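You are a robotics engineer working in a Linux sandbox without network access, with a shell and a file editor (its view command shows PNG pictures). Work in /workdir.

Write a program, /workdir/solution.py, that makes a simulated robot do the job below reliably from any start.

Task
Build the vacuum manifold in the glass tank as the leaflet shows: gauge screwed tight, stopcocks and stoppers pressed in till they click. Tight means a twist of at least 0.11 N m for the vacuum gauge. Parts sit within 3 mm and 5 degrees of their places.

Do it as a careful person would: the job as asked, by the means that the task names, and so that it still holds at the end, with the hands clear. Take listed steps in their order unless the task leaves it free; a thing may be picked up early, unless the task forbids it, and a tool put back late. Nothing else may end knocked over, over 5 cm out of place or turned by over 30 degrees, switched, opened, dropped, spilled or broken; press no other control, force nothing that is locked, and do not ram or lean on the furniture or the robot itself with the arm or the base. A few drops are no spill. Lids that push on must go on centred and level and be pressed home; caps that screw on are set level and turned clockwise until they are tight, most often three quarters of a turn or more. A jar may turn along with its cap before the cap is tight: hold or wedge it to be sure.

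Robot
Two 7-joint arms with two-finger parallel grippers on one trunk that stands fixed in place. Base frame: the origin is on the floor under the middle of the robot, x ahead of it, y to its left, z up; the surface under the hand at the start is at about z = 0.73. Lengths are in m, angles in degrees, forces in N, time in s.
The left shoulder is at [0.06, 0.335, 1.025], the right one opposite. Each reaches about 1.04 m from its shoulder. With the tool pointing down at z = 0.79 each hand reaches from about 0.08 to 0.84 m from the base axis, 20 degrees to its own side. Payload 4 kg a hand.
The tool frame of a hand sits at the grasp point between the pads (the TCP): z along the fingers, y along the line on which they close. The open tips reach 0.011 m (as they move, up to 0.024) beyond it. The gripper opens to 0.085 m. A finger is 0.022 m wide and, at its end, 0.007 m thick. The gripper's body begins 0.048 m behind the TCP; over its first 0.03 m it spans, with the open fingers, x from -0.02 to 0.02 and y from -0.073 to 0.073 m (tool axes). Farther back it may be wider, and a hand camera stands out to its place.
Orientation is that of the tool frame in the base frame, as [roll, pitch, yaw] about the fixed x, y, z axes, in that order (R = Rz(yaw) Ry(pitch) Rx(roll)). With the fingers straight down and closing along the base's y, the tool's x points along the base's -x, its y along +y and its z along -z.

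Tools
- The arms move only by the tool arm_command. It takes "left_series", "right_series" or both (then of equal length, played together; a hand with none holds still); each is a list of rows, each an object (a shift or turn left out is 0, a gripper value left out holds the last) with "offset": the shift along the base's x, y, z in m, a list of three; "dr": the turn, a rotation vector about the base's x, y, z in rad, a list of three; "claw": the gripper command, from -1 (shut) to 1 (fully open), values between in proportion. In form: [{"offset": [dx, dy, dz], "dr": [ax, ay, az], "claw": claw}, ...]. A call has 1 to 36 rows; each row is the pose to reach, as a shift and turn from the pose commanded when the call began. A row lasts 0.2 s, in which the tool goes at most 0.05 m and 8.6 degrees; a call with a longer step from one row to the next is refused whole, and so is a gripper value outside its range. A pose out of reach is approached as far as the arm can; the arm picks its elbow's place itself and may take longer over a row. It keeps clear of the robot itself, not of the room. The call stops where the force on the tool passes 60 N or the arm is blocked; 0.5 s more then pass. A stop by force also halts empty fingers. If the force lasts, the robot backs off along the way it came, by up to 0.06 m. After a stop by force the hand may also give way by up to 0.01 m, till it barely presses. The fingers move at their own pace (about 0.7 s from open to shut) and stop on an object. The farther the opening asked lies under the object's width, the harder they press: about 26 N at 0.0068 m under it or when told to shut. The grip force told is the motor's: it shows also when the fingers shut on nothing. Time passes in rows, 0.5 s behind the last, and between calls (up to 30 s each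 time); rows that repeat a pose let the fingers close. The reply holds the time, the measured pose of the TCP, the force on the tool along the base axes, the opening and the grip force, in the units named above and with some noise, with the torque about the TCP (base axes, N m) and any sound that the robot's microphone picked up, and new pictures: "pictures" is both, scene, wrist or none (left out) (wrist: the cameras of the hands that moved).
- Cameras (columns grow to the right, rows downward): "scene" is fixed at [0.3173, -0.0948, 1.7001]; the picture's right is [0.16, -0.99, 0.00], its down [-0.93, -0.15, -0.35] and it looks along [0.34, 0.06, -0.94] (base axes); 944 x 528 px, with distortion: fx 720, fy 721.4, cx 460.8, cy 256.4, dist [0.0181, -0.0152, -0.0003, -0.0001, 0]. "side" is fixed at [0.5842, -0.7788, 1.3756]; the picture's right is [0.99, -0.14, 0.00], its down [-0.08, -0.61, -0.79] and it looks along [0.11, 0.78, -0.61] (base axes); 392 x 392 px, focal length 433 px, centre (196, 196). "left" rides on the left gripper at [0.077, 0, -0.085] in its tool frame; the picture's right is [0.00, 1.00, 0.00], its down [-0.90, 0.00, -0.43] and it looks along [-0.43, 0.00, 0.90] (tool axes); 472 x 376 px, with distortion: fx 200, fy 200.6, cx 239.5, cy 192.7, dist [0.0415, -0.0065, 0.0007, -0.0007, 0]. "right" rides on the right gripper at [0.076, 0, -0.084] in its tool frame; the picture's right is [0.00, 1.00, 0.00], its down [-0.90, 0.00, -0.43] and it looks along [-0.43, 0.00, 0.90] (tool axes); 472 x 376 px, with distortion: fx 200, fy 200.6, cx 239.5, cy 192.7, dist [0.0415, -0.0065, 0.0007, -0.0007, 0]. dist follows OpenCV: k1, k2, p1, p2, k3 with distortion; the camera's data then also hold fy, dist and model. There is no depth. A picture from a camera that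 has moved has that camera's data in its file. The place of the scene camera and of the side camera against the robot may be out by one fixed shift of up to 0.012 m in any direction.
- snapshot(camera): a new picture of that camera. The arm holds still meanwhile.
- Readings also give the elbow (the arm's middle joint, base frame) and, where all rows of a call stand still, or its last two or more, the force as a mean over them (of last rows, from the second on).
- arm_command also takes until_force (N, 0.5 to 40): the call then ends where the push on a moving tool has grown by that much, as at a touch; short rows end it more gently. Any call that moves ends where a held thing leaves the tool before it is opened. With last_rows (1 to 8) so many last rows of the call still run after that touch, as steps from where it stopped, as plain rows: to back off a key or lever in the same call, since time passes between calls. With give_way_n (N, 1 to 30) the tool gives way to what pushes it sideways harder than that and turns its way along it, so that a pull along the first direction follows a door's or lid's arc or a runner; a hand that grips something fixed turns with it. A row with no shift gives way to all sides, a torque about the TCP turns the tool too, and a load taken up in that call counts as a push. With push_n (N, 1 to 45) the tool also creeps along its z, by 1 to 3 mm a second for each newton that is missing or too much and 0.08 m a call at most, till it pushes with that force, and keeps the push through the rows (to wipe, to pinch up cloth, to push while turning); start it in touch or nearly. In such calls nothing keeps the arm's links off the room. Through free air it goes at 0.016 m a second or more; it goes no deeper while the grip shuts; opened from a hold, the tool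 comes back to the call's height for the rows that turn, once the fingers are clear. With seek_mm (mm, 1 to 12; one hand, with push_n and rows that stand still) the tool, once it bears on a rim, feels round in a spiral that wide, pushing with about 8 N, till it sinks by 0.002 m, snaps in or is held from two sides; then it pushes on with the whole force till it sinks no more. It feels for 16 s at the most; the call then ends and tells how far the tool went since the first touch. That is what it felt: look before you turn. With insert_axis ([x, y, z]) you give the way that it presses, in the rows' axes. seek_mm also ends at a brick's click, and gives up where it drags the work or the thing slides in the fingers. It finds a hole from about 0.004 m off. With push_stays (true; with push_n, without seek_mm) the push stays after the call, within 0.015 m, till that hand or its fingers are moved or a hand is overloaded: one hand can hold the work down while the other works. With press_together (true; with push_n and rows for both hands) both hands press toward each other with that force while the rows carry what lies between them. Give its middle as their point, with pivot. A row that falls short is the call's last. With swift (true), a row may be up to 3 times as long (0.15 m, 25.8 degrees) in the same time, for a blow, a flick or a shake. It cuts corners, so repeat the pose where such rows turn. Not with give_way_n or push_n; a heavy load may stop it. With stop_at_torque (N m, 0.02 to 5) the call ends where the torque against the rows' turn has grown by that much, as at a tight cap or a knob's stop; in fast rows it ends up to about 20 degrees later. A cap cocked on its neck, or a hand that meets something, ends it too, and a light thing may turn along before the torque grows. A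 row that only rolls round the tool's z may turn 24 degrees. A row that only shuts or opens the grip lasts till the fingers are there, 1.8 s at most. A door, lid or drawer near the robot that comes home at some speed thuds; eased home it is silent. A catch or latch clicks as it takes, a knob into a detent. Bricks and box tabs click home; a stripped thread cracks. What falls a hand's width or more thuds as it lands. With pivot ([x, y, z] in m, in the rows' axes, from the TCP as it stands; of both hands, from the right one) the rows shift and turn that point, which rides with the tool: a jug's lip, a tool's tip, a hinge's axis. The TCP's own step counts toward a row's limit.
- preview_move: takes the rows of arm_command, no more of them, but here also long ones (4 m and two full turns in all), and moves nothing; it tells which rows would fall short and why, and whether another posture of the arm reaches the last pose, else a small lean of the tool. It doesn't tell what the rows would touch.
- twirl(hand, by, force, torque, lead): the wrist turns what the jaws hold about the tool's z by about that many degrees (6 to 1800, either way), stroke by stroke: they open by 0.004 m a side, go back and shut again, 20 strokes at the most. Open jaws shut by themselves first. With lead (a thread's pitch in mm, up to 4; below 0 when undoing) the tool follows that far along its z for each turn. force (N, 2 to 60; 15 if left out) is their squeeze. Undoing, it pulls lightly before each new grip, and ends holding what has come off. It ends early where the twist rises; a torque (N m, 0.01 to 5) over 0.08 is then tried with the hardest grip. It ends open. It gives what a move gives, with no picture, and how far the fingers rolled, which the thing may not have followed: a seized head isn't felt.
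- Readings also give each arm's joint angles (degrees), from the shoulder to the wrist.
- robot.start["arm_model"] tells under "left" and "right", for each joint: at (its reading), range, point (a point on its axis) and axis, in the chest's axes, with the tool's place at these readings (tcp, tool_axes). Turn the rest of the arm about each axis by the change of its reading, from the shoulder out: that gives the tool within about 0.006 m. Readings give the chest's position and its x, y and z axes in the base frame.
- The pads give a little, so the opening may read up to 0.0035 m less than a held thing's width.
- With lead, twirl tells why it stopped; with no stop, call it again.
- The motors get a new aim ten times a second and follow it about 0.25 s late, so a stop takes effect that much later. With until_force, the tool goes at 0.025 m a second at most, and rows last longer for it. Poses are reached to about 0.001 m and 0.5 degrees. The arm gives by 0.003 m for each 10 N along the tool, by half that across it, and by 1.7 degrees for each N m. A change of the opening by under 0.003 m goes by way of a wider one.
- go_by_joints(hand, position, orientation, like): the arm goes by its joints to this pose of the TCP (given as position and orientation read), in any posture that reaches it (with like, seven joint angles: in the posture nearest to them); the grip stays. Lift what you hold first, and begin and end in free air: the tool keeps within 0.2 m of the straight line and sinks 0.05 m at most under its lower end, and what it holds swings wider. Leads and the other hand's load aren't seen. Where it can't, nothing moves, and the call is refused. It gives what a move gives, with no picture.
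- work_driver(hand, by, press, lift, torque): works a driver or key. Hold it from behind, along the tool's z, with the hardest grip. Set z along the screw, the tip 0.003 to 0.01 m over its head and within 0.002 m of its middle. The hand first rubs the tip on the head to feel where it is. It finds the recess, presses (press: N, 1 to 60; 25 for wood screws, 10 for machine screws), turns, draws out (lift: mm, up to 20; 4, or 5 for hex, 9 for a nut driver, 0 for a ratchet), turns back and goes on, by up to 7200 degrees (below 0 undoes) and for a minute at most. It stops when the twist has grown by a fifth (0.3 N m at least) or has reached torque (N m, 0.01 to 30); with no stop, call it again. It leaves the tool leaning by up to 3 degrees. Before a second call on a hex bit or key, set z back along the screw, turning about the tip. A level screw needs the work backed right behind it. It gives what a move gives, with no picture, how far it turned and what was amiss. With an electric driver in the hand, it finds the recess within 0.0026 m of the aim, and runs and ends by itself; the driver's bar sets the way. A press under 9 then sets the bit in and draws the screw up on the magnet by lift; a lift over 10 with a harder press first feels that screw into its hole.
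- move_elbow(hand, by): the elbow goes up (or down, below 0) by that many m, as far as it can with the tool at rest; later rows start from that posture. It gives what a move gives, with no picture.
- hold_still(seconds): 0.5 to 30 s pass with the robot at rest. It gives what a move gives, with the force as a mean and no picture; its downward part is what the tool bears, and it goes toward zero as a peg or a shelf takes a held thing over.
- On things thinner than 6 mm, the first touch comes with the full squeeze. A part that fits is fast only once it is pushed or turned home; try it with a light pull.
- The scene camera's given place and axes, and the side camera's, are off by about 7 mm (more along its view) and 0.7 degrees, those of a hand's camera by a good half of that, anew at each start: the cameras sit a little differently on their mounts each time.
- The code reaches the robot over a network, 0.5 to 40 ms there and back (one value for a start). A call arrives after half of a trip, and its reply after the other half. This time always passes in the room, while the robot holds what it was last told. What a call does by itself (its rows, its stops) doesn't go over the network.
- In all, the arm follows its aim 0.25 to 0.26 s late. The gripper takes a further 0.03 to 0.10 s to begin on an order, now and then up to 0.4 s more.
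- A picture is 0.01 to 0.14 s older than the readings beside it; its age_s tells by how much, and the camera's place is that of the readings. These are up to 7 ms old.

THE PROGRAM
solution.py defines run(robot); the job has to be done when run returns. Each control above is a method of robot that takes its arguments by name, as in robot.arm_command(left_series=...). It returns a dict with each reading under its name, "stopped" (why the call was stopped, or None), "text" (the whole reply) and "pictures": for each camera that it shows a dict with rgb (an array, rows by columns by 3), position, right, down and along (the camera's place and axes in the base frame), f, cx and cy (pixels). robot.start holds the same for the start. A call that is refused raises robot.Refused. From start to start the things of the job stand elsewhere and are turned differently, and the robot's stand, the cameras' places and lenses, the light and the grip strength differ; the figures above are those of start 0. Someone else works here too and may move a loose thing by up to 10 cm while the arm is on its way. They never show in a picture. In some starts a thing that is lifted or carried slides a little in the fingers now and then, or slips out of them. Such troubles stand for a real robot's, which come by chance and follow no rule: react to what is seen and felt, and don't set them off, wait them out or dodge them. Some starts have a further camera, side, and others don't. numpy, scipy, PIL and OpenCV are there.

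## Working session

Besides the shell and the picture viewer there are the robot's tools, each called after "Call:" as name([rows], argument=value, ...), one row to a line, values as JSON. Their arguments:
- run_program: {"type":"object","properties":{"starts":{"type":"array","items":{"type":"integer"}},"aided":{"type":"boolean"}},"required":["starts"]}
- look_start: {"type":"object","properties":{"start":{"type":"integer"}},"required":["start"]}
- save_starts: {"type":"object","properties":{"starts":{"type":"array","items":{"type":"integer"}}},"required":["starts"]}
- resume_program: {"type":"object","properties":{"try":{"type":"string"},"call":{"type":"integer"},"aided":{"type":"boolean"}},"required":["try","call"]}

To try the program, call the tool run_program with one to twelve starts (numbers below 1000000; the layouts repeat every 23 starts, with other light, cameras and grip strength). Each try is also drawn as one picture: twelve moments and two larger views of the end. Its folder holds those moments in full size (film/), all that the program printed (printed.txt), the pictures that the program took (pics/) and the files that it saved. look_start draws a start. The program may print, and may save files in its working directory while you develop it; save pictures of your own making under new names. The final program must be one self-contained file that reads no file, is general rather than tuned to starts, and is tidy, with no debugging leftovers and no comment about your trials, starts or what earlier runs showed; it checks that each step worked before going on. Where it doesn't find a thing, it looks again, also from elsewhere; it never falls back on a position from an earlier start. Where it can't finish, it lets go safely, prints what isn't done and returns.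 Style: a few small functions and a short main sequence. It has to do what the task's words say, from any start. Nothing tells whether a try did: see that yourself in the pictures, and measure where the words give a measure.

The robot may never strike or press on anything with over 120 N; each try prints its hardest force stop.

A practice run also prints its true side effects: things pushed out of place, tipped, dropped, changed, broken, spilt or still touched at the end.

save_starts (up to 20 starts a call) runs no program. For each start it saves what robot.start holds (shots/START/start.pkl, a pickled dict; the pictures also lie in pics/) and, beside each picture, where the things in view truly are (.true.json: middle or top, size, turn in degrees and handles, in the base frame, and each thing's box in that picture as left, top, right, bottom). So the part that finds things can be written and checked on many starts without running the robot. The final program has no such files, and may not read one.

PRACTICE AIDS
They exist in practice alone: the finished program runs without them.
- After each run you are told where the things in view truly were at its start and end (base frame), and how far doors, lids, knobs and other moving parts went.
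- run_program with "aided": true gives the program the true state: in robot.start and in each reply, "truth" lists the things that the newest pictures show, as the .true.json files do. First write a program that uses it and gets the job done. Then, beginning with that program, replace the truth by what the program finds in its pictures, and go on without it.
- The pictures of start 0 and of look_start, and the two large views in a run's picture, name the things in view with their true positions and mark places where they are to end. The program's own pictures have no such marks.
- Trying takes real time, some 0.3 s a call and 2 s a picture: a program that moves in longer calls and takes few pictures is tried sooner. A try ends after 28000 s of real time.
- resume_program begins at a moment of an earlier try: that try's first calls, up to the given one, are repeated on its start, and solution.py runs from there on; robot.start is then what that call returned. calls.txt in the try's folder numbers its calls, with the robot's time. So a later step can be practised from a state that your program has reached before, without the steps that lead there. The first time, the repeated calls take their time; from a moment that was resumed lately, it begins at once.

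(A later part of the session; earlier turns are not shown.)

```bash
cd /workdir; cat src/d_find.py src/e_room.py
```

```text
# ---------------------------------------------------------------- finding things

HUES = {'orange': (5, 7, 0.7), 'yellow': (19, 8, 0.6), 'green': (112, 30, 0.3), 'purple': (-119, 25, 0.3),
        'red': (-24, 14, 0.35), 'blue': (180, 20, 0.55), 'brass': (13, 10, 0.55)}
CLASSES = ('dark', 'white', 'grey', 'navy', *HUES, 'table', 'tube')
CELL = 3


def tones(rgb):
    """Lightness, yellowness and greenness, on a log scale."""
    red, green, blue = np.moveaxis(np.log(rgb + 4), -1, 0)
    return np.stack([(red + green + blue) / 3, red - blue, green - (red + blue) / 2], -1)


def table_tone(samples, guess):
    for _ in range(3):
        alike = (np.abs(samples - guess) < [0.5, 0.07, 0.04]).all(-1)
        guess = np.median(samples[alike], 0) if alike.sum() > 200 else guess
    return guess


def usual_table_tone(views):
    """The table is the yellowest of the large surfaces in front of the robot."""
    ground = lattice(spread(400, 850, 6), spread(-300, 350, 6), [TABLE])
    samples = np.concatenate([tones(sample(v.smooth, v.pixels(ground)[v.sees(v.pixels(ground))])) for v in views])
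    return table_tone(samples, np.median(samples[samples[:, 1] > np.percentile(samples[:, 1], 65)], 0))


def classify(view, usual):
    """For each pixel, how well it suits each of CLASSES."""
    tone = tones(view.smooth)
    light, yellow, green = np.moveaxis(tone - np.float32(table_tone(tone[view.valid][::5], usual)), -1, 0)
    strength, hue = np.hypot(yellow + 0.13, green + 0.04), np.degrees(np.arctan2(green + 0.04, yellow + 0.13))
    plain = ramp(strength, 0.45, 0.3)
    layers = [plain * ramp(np.clip(-1.5 * yellow, 0, 0.3) - light, 0.42, 0.62),
              plain * ramp(light - yellow, 0.25, 0.42),
              plain * ramp(yellow, -0.06, -0.14) * ramp(np.abs(light), 0.5, 0.3),
              ramp(yellow, -0.14, -0.24) * ramp(light, -0.05, -0.2) * ramp(strength, 0.8, 0.6)]
    for middle, width, least in HUES.values():
        layers.append(ramp(strength, least * 0.6, least) * ramp(np.abs((hue - middle + 180) % 360 - 180), width * 1.5, width * 0.7))
    layers.append(ramp(np.abs(yellow - 0.03), 0.13, 0.08) * ramp(np.abs(green), 0.06, 0.04) * ramp(light, -0.7, -0.5))
    layers.append(np.maximum(layers[1], layers[2]))
    view.classes = np.uint8(np.stack(layers, -1) * 255)


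def backdrop(view, things):
    """For each pixel, the height at which its ray meets one of the things (infinite on the hand), and its
    classes of colour, of which those that this thing explains count for little."""
    rows, columns = view.valid.shape
    rays = view.rays(lattice(np.arange(0.5, rows, 2), np.arange(0.5, columns, 2))[:, ::-1])
    far, explained = np.full(len(rays), 1e4), np.zeros((len(rays), len(CLASSES)), np.uint8)
    for thing in things:
        near = np.flatnonzero(norm(np.cross(rays, thing.middle - view.eye)) < thing.shape.radius)
        for solid, hit in zip(thing.shape.opaque, thing.hits(view.eye, rays[near], thing.shape.opaque)):
            first = near[hit < far[near]]
            far[first] = hit[hit < far[near]]
            explained[first] = np.isin(CLASSES, (*CLASSES[:4], 'tube') if thing.kind == 'leaflet' else solid.colour)
        points = local(thing.pose, view.eye + rays[near] * far[near, None])
        for hole in thing.shape.holes:
            explained[near[norm(points - hole[:3]) < hole[3] / 2 + 1], CLASSES.index('dark')] = 1
    heights = np.float32(np.where(far < 1e4, view.eye[2] + rays[:, 2] * far, 0))
    heights, explained = (cv2.resize(cv2.dilate(a.reshape((rows + 1) // 2, (columns + 1) // 2, -1), np.ones((2, 2))),
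                                     (columns, rows), interpolation=cv2.INTER_NEAREST) for a in (heights, explained))
    return np.where(view.valid, heights, 1e4), np.minimum(view.classes, 255 - 165 * explained)


class Search:
    """Looks for things in a set of views, round the given points and among the things known (the leaflet first)."""

    def __init__(self, views, points, known):
        self.views, self.known = views, known
        xs, ys = (np.arange(low - 45, high + 45, CELL) for low, high in zip(points.min(0)[:2], points.max(0)))
        self.ground = lattice(xs, ys, [0]).reshape(len(xs), -1, 3)
        self.backdrops, self.levels = {view: backdrop(view, known) for view in views}, {}

    def likely(self, points):
        """Parts are seldom beside the table."""
        return 1 - 0.2 * ramp(np.abs(local(table_frame(self.known[0]), points)[..., 0]), TABLE_HALF + 5, TABLE_HALF + 30)

    def votes(self, z):
        """For each cell at this height, the share of the views that show each class there."""
        if z not in self.levels:
            total = count = 0
            for view, (heights, classes) in self.backdrops.items():
                pixels = np.float32(view.pixels(self.ground + Z * z))
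                seen = cv2.remap(np.float32(heights < z + 1), pixels, None, cv2.INTER_NEAREST)
                total, count = total + cv2.remap(classes, pixels, None, cv2.INTER_NEAREST) * seen[..., None], count + seen
            self.levels[z] = np.float16(total / 255 / np.maximum(count, min(2.5, len(self.views)))[..., None])
        return self.levels[z]

    def likeness(self, kind, poses, views):
        """For each pose: the share of the shape's surface that the views show in its colour, and that area."""
        shape, poses = SHAPES[kind], np.array(poses)
        points = np.einsum('mij,kj->mki', poses[:, :3, :3], shape.patches) + poses[:, None, :3, 3]
        normals = np.einsum('mij,kj->mki', poses[:, :3, :3], shape.patch_normals)
        colours = np.array([CLASSES.index(c) for c in shape.patch_colours])
        weights = np.where(np.isin(shape.patch_colours, ('white', 'grey', 'navy')), normals[..., 2] > 0.3, 1.0)
        weights *= np.where(shape.patch_colours == 'tube', 0.3, np.where(shape.patch_colours == 'red', 3, 1))
        good = area = 0
        for view in views:
            pixels = np.rint(np.clip(view.pixels(points), 0, np.array(view.valid.shape[::-1]) - 1)).astype(int)
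            row, column = pixels[..., 1], pixels[..., 0]
            facing = shape.facing[np.argmax(local(poses, view.eye) @ DIRECTIONS.T, 1)] * weights
            heights, classes = self.backdrops[view]
            facing *= heights[row, column] < points[..., 2] + 1
            good, area = good + np.sum(facing * classes[row, column, colours], 1) / 255, area + facing.sum(1)
        return good / (area + 1), area

    def judge(self, kind, pose, views, reaches):
        """The thing fitted to the views from this pose on, with a score from 0 to 1."""
        thing = Thing(kind, pose)
        edges = fit(thing, views, self.known, slack_of(thing), reaches)
        like = self.likeness(kind, [thing.pose], views)[0][0]; thing.e, thing.l = edges, like
        thing.score = edges * ramp(like, 0.05, 0.55) * (1 - 0.1 * (tilt(pose) > 1)) * self.likely(thing.middle)
        return thing

    def large_candidates(self, kind):
        """Match the outline of the top face, at every turn, with the votes for its colour."""
        solid = SHAPES[kind].solids[0]
        top = solid.middle[2] + solid.half[2]
        votes = np.float32(self.votes(TABLE + top)[..., CLASSES.index(solid.colour)])
        span = np.arange(-44, 45) * CELL
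        best, turns = np.full(votes.shape, -1.0), np.zeros(votes.shape)
        for angle in range(0, 180, 3):
            points = lattice(span, span, [top - 1]) @ turn(Z * angle)
            away = np.min([distance_to(s, points) for s in SHAPES[kind].opaque], 0).reshape(len(span), -1)
            inside, around = away < 0, (away > 1) & (away < 12)
            match = cv2.filter2D(votes, -1, np.float32(inside / inside.sum() - around / around.sum()),
                                 borderType=cv2.BORDER_CONSTANT)
            turns[match > best], best = angle, np.maximum(best, match)
        for cell in summits(best, 15, 0.2, 3):
            place = self.ground[cell] + Z * TABLE
            views = nearest_views(self.views, place + Z * top, self.known, 8)
            for flip in (0, 180) if kind == 'parts stand' else (0,):
                if views:
                    yield self.judge(kind, frame(place, turn(Z * (turns[cell] + flip))), views, (8, 5, 3, 2, 1.5))

    def blobs(self, colour, width):
        heights = TABLE + np.arange(7, 140, 7)
        votes = np.float32([self.votes(z)[..., CLASSES.index(colour)] for z in heights])
        blur = np.array([0.5, width / CELL / 3.5, width / CELL / 3.5])
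        contrast = ndimage.gaussian_filter(votes, blur) - 0.7 * ndimage.gaussian_filter(votes, blur * [1, 2.5, 2.5])
        cells = summits(contrast * self.likely(self.ground) ** 3, (5, 5, 5), 0.1, 60)
        return [self.ground[cell[1:]] + Z * heights[cell[0]] for cell in cells]

    def guesses(self, kind):
        """Poses in which the part rests with one of its marks on a blob of that colour, blob by blob."""
        resting = np.array(resting_poses(kind))
        for colour, mark, width in MARKS[kind]:
            options = []
            for blob in self.blobs(colour, width):
                poses = shifted(resting, (blob - apply(resting, mark)) * [1, 1, 0] + Z * support(blob, self.known))
                options.append(poses[np.abs(apply(poses, mark)[:, 2] - blob[2]) < 14 + width / 4])
            yield from [poses for poses in options if len(poses)][:20]

    def small_candidates(self, kind):
        groups = [(stand.pose @ pose[None], 4 * (kind != 'tube')) for stand in self.known for pose in homes(stand, kind)]
        for poses, doubt in groups + [(poses, 6) for poses in self.guesses(kind)]:
            views = nearest_views(self.views, apply(poses[0], SHAPES[kind].middle * 1.5), self.known, 6)
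            order = self.ranked(kind, poses, views) if views else poses[:0]
            for pose in [*order[tilt(order) < 1][:1], *order[tilt(order) > 1][:4]]:
                pose = self.ranked(kind, shifted(pose, lattice(*[spread(-doubt, doubt, 2)] * 2, [0])), views)[0]
                pose = self.ranked(kind, pose @ spins(kind), views)[0]
                if self.likeness(kind, [pose], views)[0][0] > 0.4:
                    thing = self.judge(kind, pose, views, (3, 2, 1.5))
                    yield thing
                    if thing.score > 0.8:
                        break

    def ranked(self, kind, poses, views):
        share, area = self.likeness(kind, poses, views)
        return poses[np.argsort((0.4 - share) * area)]

    def find(self, wanted):
        """The best of the candidates for the wanted kinds (a list with repeats) that leave room for each other."""
        wanted, found = list(wanted), []
        candidates = [thing for kind in dict.fromkeys(wanted)
                      for thing in (self.small_candidates if SHAPES[kind].small else self.large_candidates)(kind)]
        self.all=candidates
        for thing in sorted(candidates, key=lambda t: -t.score):
            if thing.score > 0.4 and thing.kind in wanted and not any(overlap(thing, t) for t in self.known + found):
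                wanted.remove(thing.kind)
                found.append(thing)
        return found


def face_front(tank, views):
    """Turn the tank's frame so that -y points to the side with the white lettering."""
    def lettering(side):
        strips = [apply(tank.pose, lattice(spread(-half, half, 2), side * spread(35, 43, 1), [4])) for half in (38, 100)]
        middle, whole = (np.array([tones(sample(v.smooth, v.pixels(strip)))[:, 0] for v in views]) for strip in strips)
        return np.median(middle.mean(1) - np.median(whole, 1))

    views = [view for view in views if view.sees(view.pixels(tank.skin)).mean() > 0.8] or views
    if lettering(1) > lettering(-1):
        tank.pose = tank.pose @ frame(axes=turn(Z * 180))


def summits(values, size, least, count):
    cells = np.argwhere((values == ndimage.maximum_filter(values, size)) & (values > least))
    return sorted(map(tuple, cells), key=lambda cell: -values[cell])[:count]


# ---------------------------------------------------------------- what is in the way

LEAFLET = Hull([Solid(False, np.array([0, 177, -3]), np.array([213, 173, 5]), 'white')], [4])
TABLE_HALF = 345
NEVER = 1000


def shown(views, points, colour):
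    """How far the views that see each of the points show this class of colour there."""
    seen = np.array([view.sees(view.pixels(points)) for view in views])
    values = np.array([sample(view.classes, view.pixels(points))[:, CLASSES.index(colour)] for view in views])
    return np.sum(values * seen, 0) / np.maximum(seen.sum(0), 1) / 255


def find_leaflet(views, cloud):
    """The leaning plane that holds the most features; its sides are where the table shows again."""
    points = cloud[(cloud[:, 2] > TABLE + 15) & (cloud[:, 2] < TABLE + 400) & (norm(cloud[:, :2]) < 1200)]
    a, b, c = points[np.random.default_rng(0).integers(len(points), size=(3, 600))]
    normals = unit(np.cross(b - a, c - a))
    near = np.abs(np.einsum('kij,kj->ki', points - a[:, None], normals)) < 4
    points = points[near[np.argmax(near.sum(1) * (np.abs(np.abs(normals[:, 2]) - 0.5) < 0.3))]]
    middle = points.mean(0)
    normal = np.linalg.svd(points - middle, full_matrices=False)[2][2]
    across = unit(np.cross(Z, normal * np.sign(normal[2])))
    up = np.cross(normal * np.sign(normal[2]), across)
    pose = frame(middle - up * (middle[2] - TABLE) / up[2], np.column_stack([across, up, np.cross(across, up)]))
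    steps = np.arange(-300, 301)
    table = shown(views, apply(pose, lattice(steps, [12], [0])), 'table')
    beside = np.convolve(table, np.r_[np.ones(25), -np.ones(25), np.zeros(370), -np.ones(25), np.ones(25)], 'same')
    return Thing('leaflet', shifted(pose, across * steps[240 + np.argmax(beside[240:-240])]), LEAFLET)


def table_frame(leaflet):
    """At the middle of the leaflet's foot: x along it, y away from the reader."""
    across = leaflet.pose[:3, 0]
    return frame(leaflet.pose[:3, 3], np.column_stack([across, np.cross(Z, across), Z]))


def table_points(leaflet, step):
    """Points on the table and a little beyond it, but for those under the leaflet."""
    points = lattice(spread(-TABLE_HALF - 50, TABLE_HALF + 50, step), spread(-380, 190, step), [15])
    return apply(table_frame(leaflet), points[(points[:, 1] < -5) | (np.abs(points[:, 0]) > 225)])


def surroundings(leaflet):
    """Heights for a Relief: the wall behind the table, and that with room for other people's things beside it."""
    cells = lattice(*map(np.arange, Relief.SIZE), [0]) * Relief.STEP + [*Relief.CORNER, 0]
    across, back, _ = local(table_frame(leaflet), cells).T
    out, wall = np.abs(across) - TABLE_HALF, TABLE + 2000 * (back > 205)
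    beside = wall + 160 * ramp(out, 20, 60) + 180 * ramp(out, 110, 200) * (cells[:, 0] > 530)
    return wall.reshape(Relief.SIZE), beside.reshape(Relief.SIZE)


class Relief:
    """The height of what stands in each cell of the floor plan, grown sideways by each of MARGINS."""
    MARGINS, CROWDING = (0, 2, 4, 8, 14), np.array([NEVER, 6, 2.5, 1, 0.3, 0])
    STEP, CORNER, SIZE = 2, np.array([0, -800]), (620, 800)

    def __init__(self, things, floor=TABLE):
        heights, points = np.full(self.SIZE, floor, np.float32), np.concatenate([thing.skin for thing in things])
        np.maximum.at(heights.reshape(-1), self.cells(points), np.float32(points[:, 2]))
        discs = [np.uint8(norm(lattice(*[spread(-m, m, self.STEP)] * 2)) < m + 1).reshape(m + 1, -1) for m in self.MARGINS]
        self.layers = np.array([cv2.dilate(heights, disc).reshape(-1) for disc in discs])

    def cells(self, points):
        row, column = (np.clip(np.int32((points[..., i] - self.CORNER[i]) / self.STEP + 0.5), 0, self.SIZE[i] - 1)
                       for i in (0, 1))
        return row * self.SIZE[1] + column

    def depth(self, points, margin=14):
        """How far the points would have to rise to pass over everything with this margin."""
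        return np.max(self.layers[self.MARGINS.index(margin)][self.cells(points)] - points[..., 2], -1)

    def crowding(self, points):
        """What speaks against lowering the points to where they are: the more, the closer they pass to things."""
        cells, heights = self.cells(points), np.float32(points[..., 2])
        return self.CROWDING[sum(np.max(layer[cells] - heights, -1) < -1.5 for layer in self.layers)]
```

```bash
cd /workdir; cat src/f_arm.py src/g_look.py
```

```text
# ---------------------------------------------------------------- moving an arm

UPPER_ARM, FOREARM, WRIST, REACH = 421, 314.5, 310, 718
USUAL_JOINTS = (-10, 10, -10, 105, 0, 65, 0)
DOWN = np.diag([-1, 1, -1])


class Trouble(Exception):
    """A step did not work."""


def attitude(spin, lean):
    """The tool's axes: fingers down, spun about the vertical, then leaning by a level vector of degrees."""
    return turn(np.cross(lean, Z)) @ turn(np.multiply.outer(spin, Z)) @ DOWN


def paced(poses, step, angle=8):
    """Poses along the way through these, at most a step and an angle apart; the first is left out."""
    shift, turning = gap(poses[:-1], poses[1:])
    times = np.r_[0, np.cumsum(np.maximum(norm(shift) / step, norm(turning) / angle) + 1e-6)]
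    ticks = spread(0, times[-1], 1)[1:]
    return frame(np.transpose([np.interp(ticks, times, poses[:, i, 3]) for i in range(3)]),
                 Slerp(times, Rotation.from_matrix(poses[:, :3, :3]))(ticks).as_matrix())


class Arm:
    def __init__(self, robot, hand):
        self.robot, self.hand, self.side = robot, hand, HANDS[hand]
        self.shoulder = np.array(robot.start['chest position']) * 1000 + [60, 335 * self.side, 0]
        self.camera, self.tone, self.load, self.hold, self.parked, self.sounds = None, None, None, None, False, []
        self.read(robot.start)

    def read(self, reply):
        """Take in a reply. The load, if there is one, moves with the hand, as hold tells."""
        place, angles, opening, self.force, self.torque, self.joints = (
            np.array(reply[f'{self.hand}_{name}'])
            for name in ('position', 'orientation', 'grip_width', 'ft_force', 'wrist_torque', 'joint angles'))
        self.pose = frame(place * 1000, Rotation.from_euler('xyz', angles, degrees=True).as_matrix())
        self.opening, self.stopped = opening * 1000, reply['stopped']
        self.sounds += re.findall(r'snap|pop', ' '.join(re.findall(r'heard:.*', reply['text'])))
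        if self.load:
            self.load.pose = self.pose @ self.hold

    def picture(self):
        picture = self.robot.snapshot(camera=self.hand)['pictures'][self.hand]
        return View(self.hand, picture, self.pose, self.opening, self.camera.mount if self.camera else np.zeros(6))

    def view(self):
        view = self.picture()
        classify(view, self.tone)
        return view

    def watch_load(self, view):
        """Follow the load if it has slid or tipped in the fingers."""
        held = Thing(self.load.kind, self.hold)
        spin = [self.hold[:3, 2] * 8] * (held.kind == 'stopcock')
        slack = motions([X * 0.25, Y * 0.15, self.pose[2, :3] * 1.5], [Y, *spin])
        score = fit(held, [view.in_hand()], [], slack, (9, 6, 4, 3, 2, 1.5), Z * (fingertip(self.opening) - 6))
        change = norm(held.skin - apply(self.hold, held.shape.skin)).max()
        log('   hold', held.kind, round(score, 2), 'change', round(change, 1), *gap(self.hold, held.pose), tdiff(Thing(held.kind, self.pose @ held.pose)))
        if score > 0.3 and (change > 3 or held.shape.small and held.kind != 'tube'):
            self.hold, self.load.pose = held.pose, self.pose @ held.pose

    def body(self):
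        return Thing('hand', self.pose, hand_shape(round(self.opening)))

    def outline(self):
        """Points on the hand and its load, in the tool's frame."""
        skin = hand_shape(round(self.opening)).skin
        return np.r_[skin, apply(self.hold, self.load.shape.skin[::3])] if self.load else skin

    def posture(self, poses, about=160):
        """The way from shoulder to wrist, the lean, and the twist of the wrist away from the arm's bearing."""
        span = poses[..., :3, 3] - WRIST * poses[..., :3, 2] - self.shoulder
        lean = unit(poses[..., :3, 2] * [1, 1, 0]) * (180 - tilt(poses))[..., None]
        spin = np.degrees(np.arctan2(-poses[..., 1, 0] - poses[..., 0, 1], poses[..., 1, 1] - poses[..., 0, 0]))
        return span, lean, (self.side * (spin - bearing(span)) - about + 180) % 360 + about - 180

    def stance(self, place, lean, twist):
        span = place - WRIST * attitude(0, lean)[..., 2] - self.shoulder
        return frame(place, attitude(bearing(span) + self.side * twist, lean))

    def strain(self, poses):
        """How near the poses are to the arm's limits: 0 is easy, beyond 1 is out of reach."""
        span, _, twist = self.posture(poses)
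        far, along = norm(span), poses[..., :3, 2]
        slope = np.arcsin(span[..., 2] / far) - np.arccos(np.clip(
            (far ** 2 + FOREARM ** 2 - UPPER_ARM ** 2) / (2 * far * FOREARM), -1, 1))
        bend = np.degrees(slope - np.arctan2(along[..., 2], np.sum(along * heading(bearing(span)), -1)))
        return np.max([0 * far, 1 + (far - REACH) / 60, (400 - far) / 80, (bend - 97) / 13, (30 - bend) / 20,
                       (np.abs(twist - 160) - 125) / 25, (-self.side * span[..., 1] - 400) / 130], 0)

    def drawn_in(self, poses, least):
        """The poses moved toward the shoulder by so much, or by more where they are out of reach."""
        span = self.posture(poses)[0]
        excess = norm(span[:, :2]) - np.sqrt(np.maximum(REACH ** 2 - span[:, 2] ** 2, 300 ** 2))
        return shifted(poses, -heading(bearing(span)) * np.maximum(excess, least)[:, None])

    def shaft(self, pose, start, end):
        """Poses straight above this one from one height to another, drawn in where they are out of reach."""
        return self.drawn_in(shifted(pose, np.outer(spread(start, end, 15), Z)), 0)

    def route(self, goal, relief, start=None):
        """Poses that lead the hand and its load up, over all that is in the way, and down to the goal."""
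        ends, outline = np.array([self.pose if start is None else start, goal]), self.outline()
        about = np.clip(165 - self.joints[6], 90, 250) if start is None else 160
        span, lean, twist = self.posture(ends, np.array([about, 160]))
        spin = bearing(span) + self.side * twist
        effort = max(norm(gap(*ends)[0]) / 15, (np.ptp(spin) + norm(lean[1] - lean[0])) / 6, 1)
        shares = np.c_[spread(1, 0, 1 / effort), spread(0, 1, 1 / effort)]
        poses = frame(shares @ ends[:, :3, 3], attitude(shares @ spin, shares @ lean))
        for _ in range(15):
            rise = np.maximum(relief.depth(apply(poses, outline)) + 15, 0)
            heights = poses[:, 2, 3] + ndimage.maximum_filter1d(rise * (rise < 380), 3)
            poses[:, 2, 3] = np.minimum(np.maximum.accumulate(heights), np.maximum.accumulate(heights[::-1])[::-1])
            poses = self.drawn_in(poses, 15 * ndimage.maximum_filter1d(rise >= 380, 5))
            if rise.max() < 1:
                break
        up, down = poses[[0, -1], 2, 3] - ends[:, 2, 3]
        return np.concatenate([self.shaft(ends[0], 0, up)[1:], poses, self.shaft(goal, down, 0)[:-1], [goal]])

    def rows(self, poses):
        rows, last = [], 0 * Z
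        for shift, turning in zip(*gap(self.pose, np.array(poses))):
            last = min(turning, turning - 360 * unit(turning), key=lambda option: norm(option - last))
            rows.append({'offset': list(shift / 1000), 'dr': list(np.radians(last))})
        return rows

    def manages(self, poses):
        """Whether the arm can go through these poses from where it is."""
        some = poses[np.unique(np.int_(np.linspace(0, len(poses) - 1, 36)))]
        try:
            return 'every row is in reach' in self.robot.preview_move(**{f'{self.hand}_series': self.rows(some)})['text']
        except self.robot.Refused:
            return False

    def command(self, poses, opening=None, **options):
        rows = self.rows(poses)
        if opening is not None:
            rows[0]['claw'] = opening / 42.5 - 1
        self.parked = False
        self.read(self.robot.arm_command(**{f'{self.hand}_series': rows}, **options))
        if self.load and self.opening < GRIPS[self.load.kind].width - 4:
            raise Trouble(f'the {self.load.kind} slipped out of the fingers')

    def follow(self, poses, step=40, opening=None, **options):
        """Go through the poses; returns whether something stopped the hand."""
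        rows = paced(np.array([self.pose, *poses]), step)
        for part in np.array_split(np.r_[rows, rows[-1:]], len(rows) // 35 + 1):
            self.command([*paced(np.array([self.pose, part[0]]), 48, 8.5), *part[1:]], opening, **options)
            if self.stopped:
                return True
        return False

    def go(self, poses, step=40, opening=None, **options):
        if self.follow(poses, step, opening, **options):
            raise Trouble(f'the {self.hand} hand was stopped on its way')

    def rise(self, height, step=12):
        self.go(self.shaft(self.pose, 0, height)[1:], step)

    def tidy_posture(self):
        """Bring elbow and wrist back to their usual posture, with the hand where it is."""
        if np.abs(self.joints - USUAL_JOINTS)[2:6].max() > 60:
            angles = Rotation.from_matrix(self.pose[:3, :3]).as_euler('xyz', degrees=True)
            with contextlib.suppress(self.robot.Refused):
                self.read(self.robot.go_by_joints(hand=self.hand, position=list(self.pose[:3, 3] / 1000),
                                                  orientation=list(angles), like=[*USUAL_JOINTS[:6], self.joints[6]]))

    def settle(self, pose, within=0.6, tries=3):
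        """Take out the error that a move has left."""
        for _ in range(tries):
            shift, turning = gap(self.pose, pose)
            if norm(shift[:2]) < within and abs(shift[2]) < 1.2 and norm(turning) < 0.5:
                break
            self.go([pose], 10)

    def grip(self, opening):
        self.command([self.pose], opening)

# ---------------------------------------------------------------- looking round

OUTLOOKS = [((480, 230, 950), (0, 0, 0), 30), ((560, 40, 930), (20, 0, 0), 45), ((590, 100, 945), (22, -12, 0), 120),
            ((610, 50, 945), (36, 0, 0), 215), ((520, 130, 930), (10, 0, 0), 215), ((560, 100, 940), (20, 15, 0), 290)]
PARTS = ['tank', 'rack', 'gasket', 'cover', 'tube stand', 'parts stand', 'gauge', *CARTRIDGES,
         *['tube', 'stopcock', 'stopper'] * 4]
OVERHEAD = TABLE + 85


class Bench:
    """The two arms, and the things known on the table in front of them, the leaflet first."""

    def __init__(self, robot):
        self.arms = [Arm(robot, hand) for hand in HANDS]
        self.things, self.confirmed, self.wall, self.beside = [], set(), TABLE, TABLE

    def the(self, kind):
        return next((thing for thing in self.things if thing.kind == kind), None)

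    def loose(self):
        return [thing for thing in self.things[1:] if not thing.base and all(arm.load is not thing for arm in self.arms)]

    def others(self, *things):
        return [thing for thing in self.things if thing not in things]

    def riders(self, thing):
        """The parts that have been fitted to a thing, and those fitted to them."""
        return [rider for part in self.things if part.base is thing for rider in (part, *self.riders(part))]

    def move(self, thing, pose):
        for rider in self.riders(thing):
            rider.pose = pose @ inv(thing.pose) @ rider.pose
        thing.pose = pose

    def missing(self):
        return list((Counter(PARTS) - Counter(thing.kind for thing in self.things)).elements())

    def relief(self, arm, floor=OVERHEAD):
        """What this arm has to pass over, with room for unknown things up to the floor."""
        hands = [other.body() for other in self.arms if other is not arm]
        return Relief(self.others(arm.load) + hands, np.maximum(self.beside, floor))

    def travel(self, arm, goal, opening=None):
        """Take the hand to the goal; the other hand makes way."""
        self.park(*[other for other in self.arms if other is not arm])
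        arm.go(arm.route(goal, self.relief(arm)), opening=opening)

    def park(self, arm):
        if not arm.parked:
            goal = arm.stance(np.array([330, 460 * arm.side, 1010]), 0 * Z, np.clip(165 - arm.joints[6], 60, 200))
            arm.follow(arm.route(goal, self.relief(arm)))
            if not arm.load:
                arm.tidy_posture()
            arm.parked = True

    def first_look(self):
        """Views of the table from a few fixed, high poses; they tell how the cameras sit and where the leaflet is."""
        views = []
        for arm in self.arms:
            for place, lean, twist in OUTLOOKS:
                mirror = np.array([1, arm.side, 1])
                self.travel(arm, arm.stance(place * mirror, lean * mirror, twist))
                views.append(arm.picture())
            arm.camera, arm.tone = views[-1], usual_table_tone(views[-len(OUTLOOKS):])
            for view in views[-len(OUTLOOKS):]:
                classify(view, arm.tone)
        self.things = [find_leaflet(views, calibrate(views))]
        self.wall, self.beside = surroundings(self.things[0])
        return views

    def viewpoints(self, arm, aims, distance, relief):
        """Poses of the hand, clear of everything, from which its camera has one of the aims in the middle."""
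        leans = np.r_[[(0, 0)], lattice((22, 45), (-70, -35, 0, 35, 70))]
        aim, lean, twist = lattice(range(len(aims)), range(len(leans)), (30, 80, 130, 180, 230, 290)).T
        lean = heading(bearing(aims[aim] - arm.shoulder) + leans[lean, 1]) * leans[lean, :1]
        sight = apply(arm.camera.on_hand, np.array([0, -0.2, 0.98]) * distance)
        poses = arm.stance(aims[aim], lean, twist) @ frame(-sight)
        rise = relief.depth(apply(poses, arm.outline()[::2])) + 15
        poses = shifted(poses, Z * np.maximum(rise, 0)[:, None])
        return poses[(arm.strain(poses) < 1) & (rise < 120)]

    def next_view(self, arms, points, need, earlier, distance, floor):
        """The arm and the pose whose view best adds to what the earlier ones show of the points."""
        some = np.random.default_rng(len(earlier)).choice(len(points), 10, p=need ** 2 / np.sum(need ** 2))
        aims = np.r_[[need @ points / need.sum()], points[some] if np.ptp(points, axis=0).max() > distance else points[:0]]
        eyes, options = np.array([view.eye for view in earlier] + [1e4 * Z]), []
        for arm in arms:
            poses = self.viewpoints(arm, aims, distance, self.relief(arm, floor))
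            cameras = poses @ arm.camera.on_hand
            fresh = ramp(norm(cameras[:, None, :3, 3] - eyes).min(1), 0, distance / 2)
            shift, turning = gap(arm.pose, poses) if len(poses) else (poses[:, 0], poses[:, 0])
            ease = 1 / (1 + norm(shift) / 2000 + norm(turning) / 700 + arm.strain(poses) / 10 + arm.parked / 4)
            gains = np.minimum(arm.camera.worth(points, distance, cameras) * fresh[:, None], need) * ease[:, None]
            blocks = self.things + [other.body() for other in self.arms if other is not arm and not other.parked]
            options += [(gains[i, ~hidden(cameras[i, :3, 3], points, blocks)].sum(), arm, poses[i])
                        for i in np.argsort(-gains.sum(1))[:30]]
        for gain, arm, pose in sorted(options, key=lambda option: -option[0])[:8]:
            if gain > 0.02 * len(points) and arm.manages(arm.route(pose, self.relief(arm))):
                return arm, pose
        return None, None

    def look_over(self, points, want, distance, floor=OVERHEAD, views=()):
        """Add views, from about this distance, till each point has been seen from as many sides as wanted."""
        views, arms = list(views), [arm for arm in self.arms if not arm.load]
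        for _ in range(24):
            seen = sum(view.worth(points, distance) * ~hidden(view.eye, points, self.things) for view in views)
            need = np.clip(want - seen + np.zeros(len(points)), 0, 1)
            arm, pose = self.next_view(arms, points, need, views, distance, floor) if need.mean() > 0.03 else (None, None)
            if not arm:
                break
            self.travel(arm, pose)
            views.append(arm.view())
        return views

    def find(self, views, points, small, doubted=()):
        """Find the doubted things and the missing ones, either the small or the large, round the points."""
        stale = [thing for thing in doubted if thing.shape.small == small]
        wanted = [kind for kind in self.missing() if SHAPES[kind].small == small] + [thing.kind for thing in stale]
        known = self.others(*[t for thing in doubted if thing.shape.small >= small for t in (thing, *self.riders(thing))])
        for new in Search(views, points, known).find(wanted) if wanted else ():
            if new.kind == 'tank':
                face_front(new, views)
            old = min((t for t in stale if t.kind == new.kind), key=lambda t: norm(t.middle - new.middle), default=None)
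            log('   found', new.kind, new.middle, round(tilt(new.pose)), round(new.score, 2), old and gap(old.pose, new.pose)[0], tdiff(new))
            if old:
                stale.remove(old)
                if norm(old.middle - new.middle) < 3:
                    self.confirmed.add(old)
                old.score = new.score
                self.move(old, new.pose)
            else:
                self.things.append(new)
        self.things = self.others(*[thing for thing in stale if not self.riders(thing)])

    def search(self, points, doubted, want, distance):
        """Look over the points afresh and find there the doubted things and whatever else is missing."""
        views = self.look_over(points, want, distance)
        for small in (False, True):
            self.find(views, points, small, doubted)

    def inspect(self, thing):
        """Look at a thing from nearby and settle anew what it is and how it lies."""
        self.search(thing.skin[::len(thing.skin) // 40] + Z, [thing], 1.3 if thing.shape.small else 0.8, 180)

    def look_for(self, doubted=()):
        """Find things that are no longer where they were, and any other that is missing."""
        for thing in doubted:
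            if thing in self.things:
                around = thing.middle * [1, 1, 0] + lattice(spread(-110, 110, 20), spread(-110, 110, 20), [TABLE + 20])
                upon = [t for t in self.loose() if t.shape.small and norm(t.middle - thing.middle) < thing.shape.radius]
                self.search(around, list({thing, *upon}), 1.7, 220)
        for distance in (260, 190):
            if self.missing():
                self.search(table_points(self.things[0], 30), [t for t in self.loose() if t.score < 0.5], 2, distance)

    def survey(self):
        views = self.first_look()
        points = table_points(self.things[0], 30)
        views = self.look_over(points, 3, 300, OVERHEAD + 35, views)
        for small in (False, True):
            self.find(views, points, small)
            refine(views, [thing for thing in self.loose() if thing.score > 0.5])
        log('mounts', *[arm.camera.mount for arm in self.arms])
        for thing in self.loose():
            if thing.kind != 'tube' and (thing.score < 0.55 or tilt(thing.pose) > 3):
                self.inspect(thing)
        self.look_for()

    def refit(self, thing, views, slack):
        """Where the views show a thing, and how clearly; not a number if they cannot tell."""
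        trial, others = copy.copy(thing), self.others(thing)
        views = [view for view in views if view.shows(apply(thing.pose, thing.shape.edges[::3, 0]), others).mean() > 0.4]
        score = fit(trial, views, others, slack) if views else np.nan
        return trial.pose, score

    def check(self, arm, place, focus):
        """Take a picture, refit the load and the thing in focus to it, and see that the things round the place
        are still there. If one has been moved, find it again and raise Trouble."""
        view, doubted = arm.view(), []
        if arm.load:
            arm.watch_load(view)
        for thing in self.things[1:]:
            near = thing in self.loose() and thing.kind != 'tube' and norm((thing.middle - place)[:2]) < 110 + thing.shape.radius
            if thing is focus or near:
                pose, score = self.refit(thing, [view], slack_of(thing))
                log('   seen', '*' * (thing is focus), thing.kind, round(score, 2), 'was', round(thing.score, 2), gap(thing.pose, pose)[0], round(gap(thing.pose, pose)[1][2], 1), tdiff(Thing(thing.kind, pose)))
                if score < (0.35 if thing is focus else 0.2):
                    doubted += [thing] * (thing not in self.confirmed)
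                elif thing is focus and score > 0:
                    self.move(thing, pose)
        if doubted:
            self.look_for([self.the('tank') if thing.base else thing for thing in doubted])
            raise Trouble(f'the {doubted[0].kind} was not where it had been')
```

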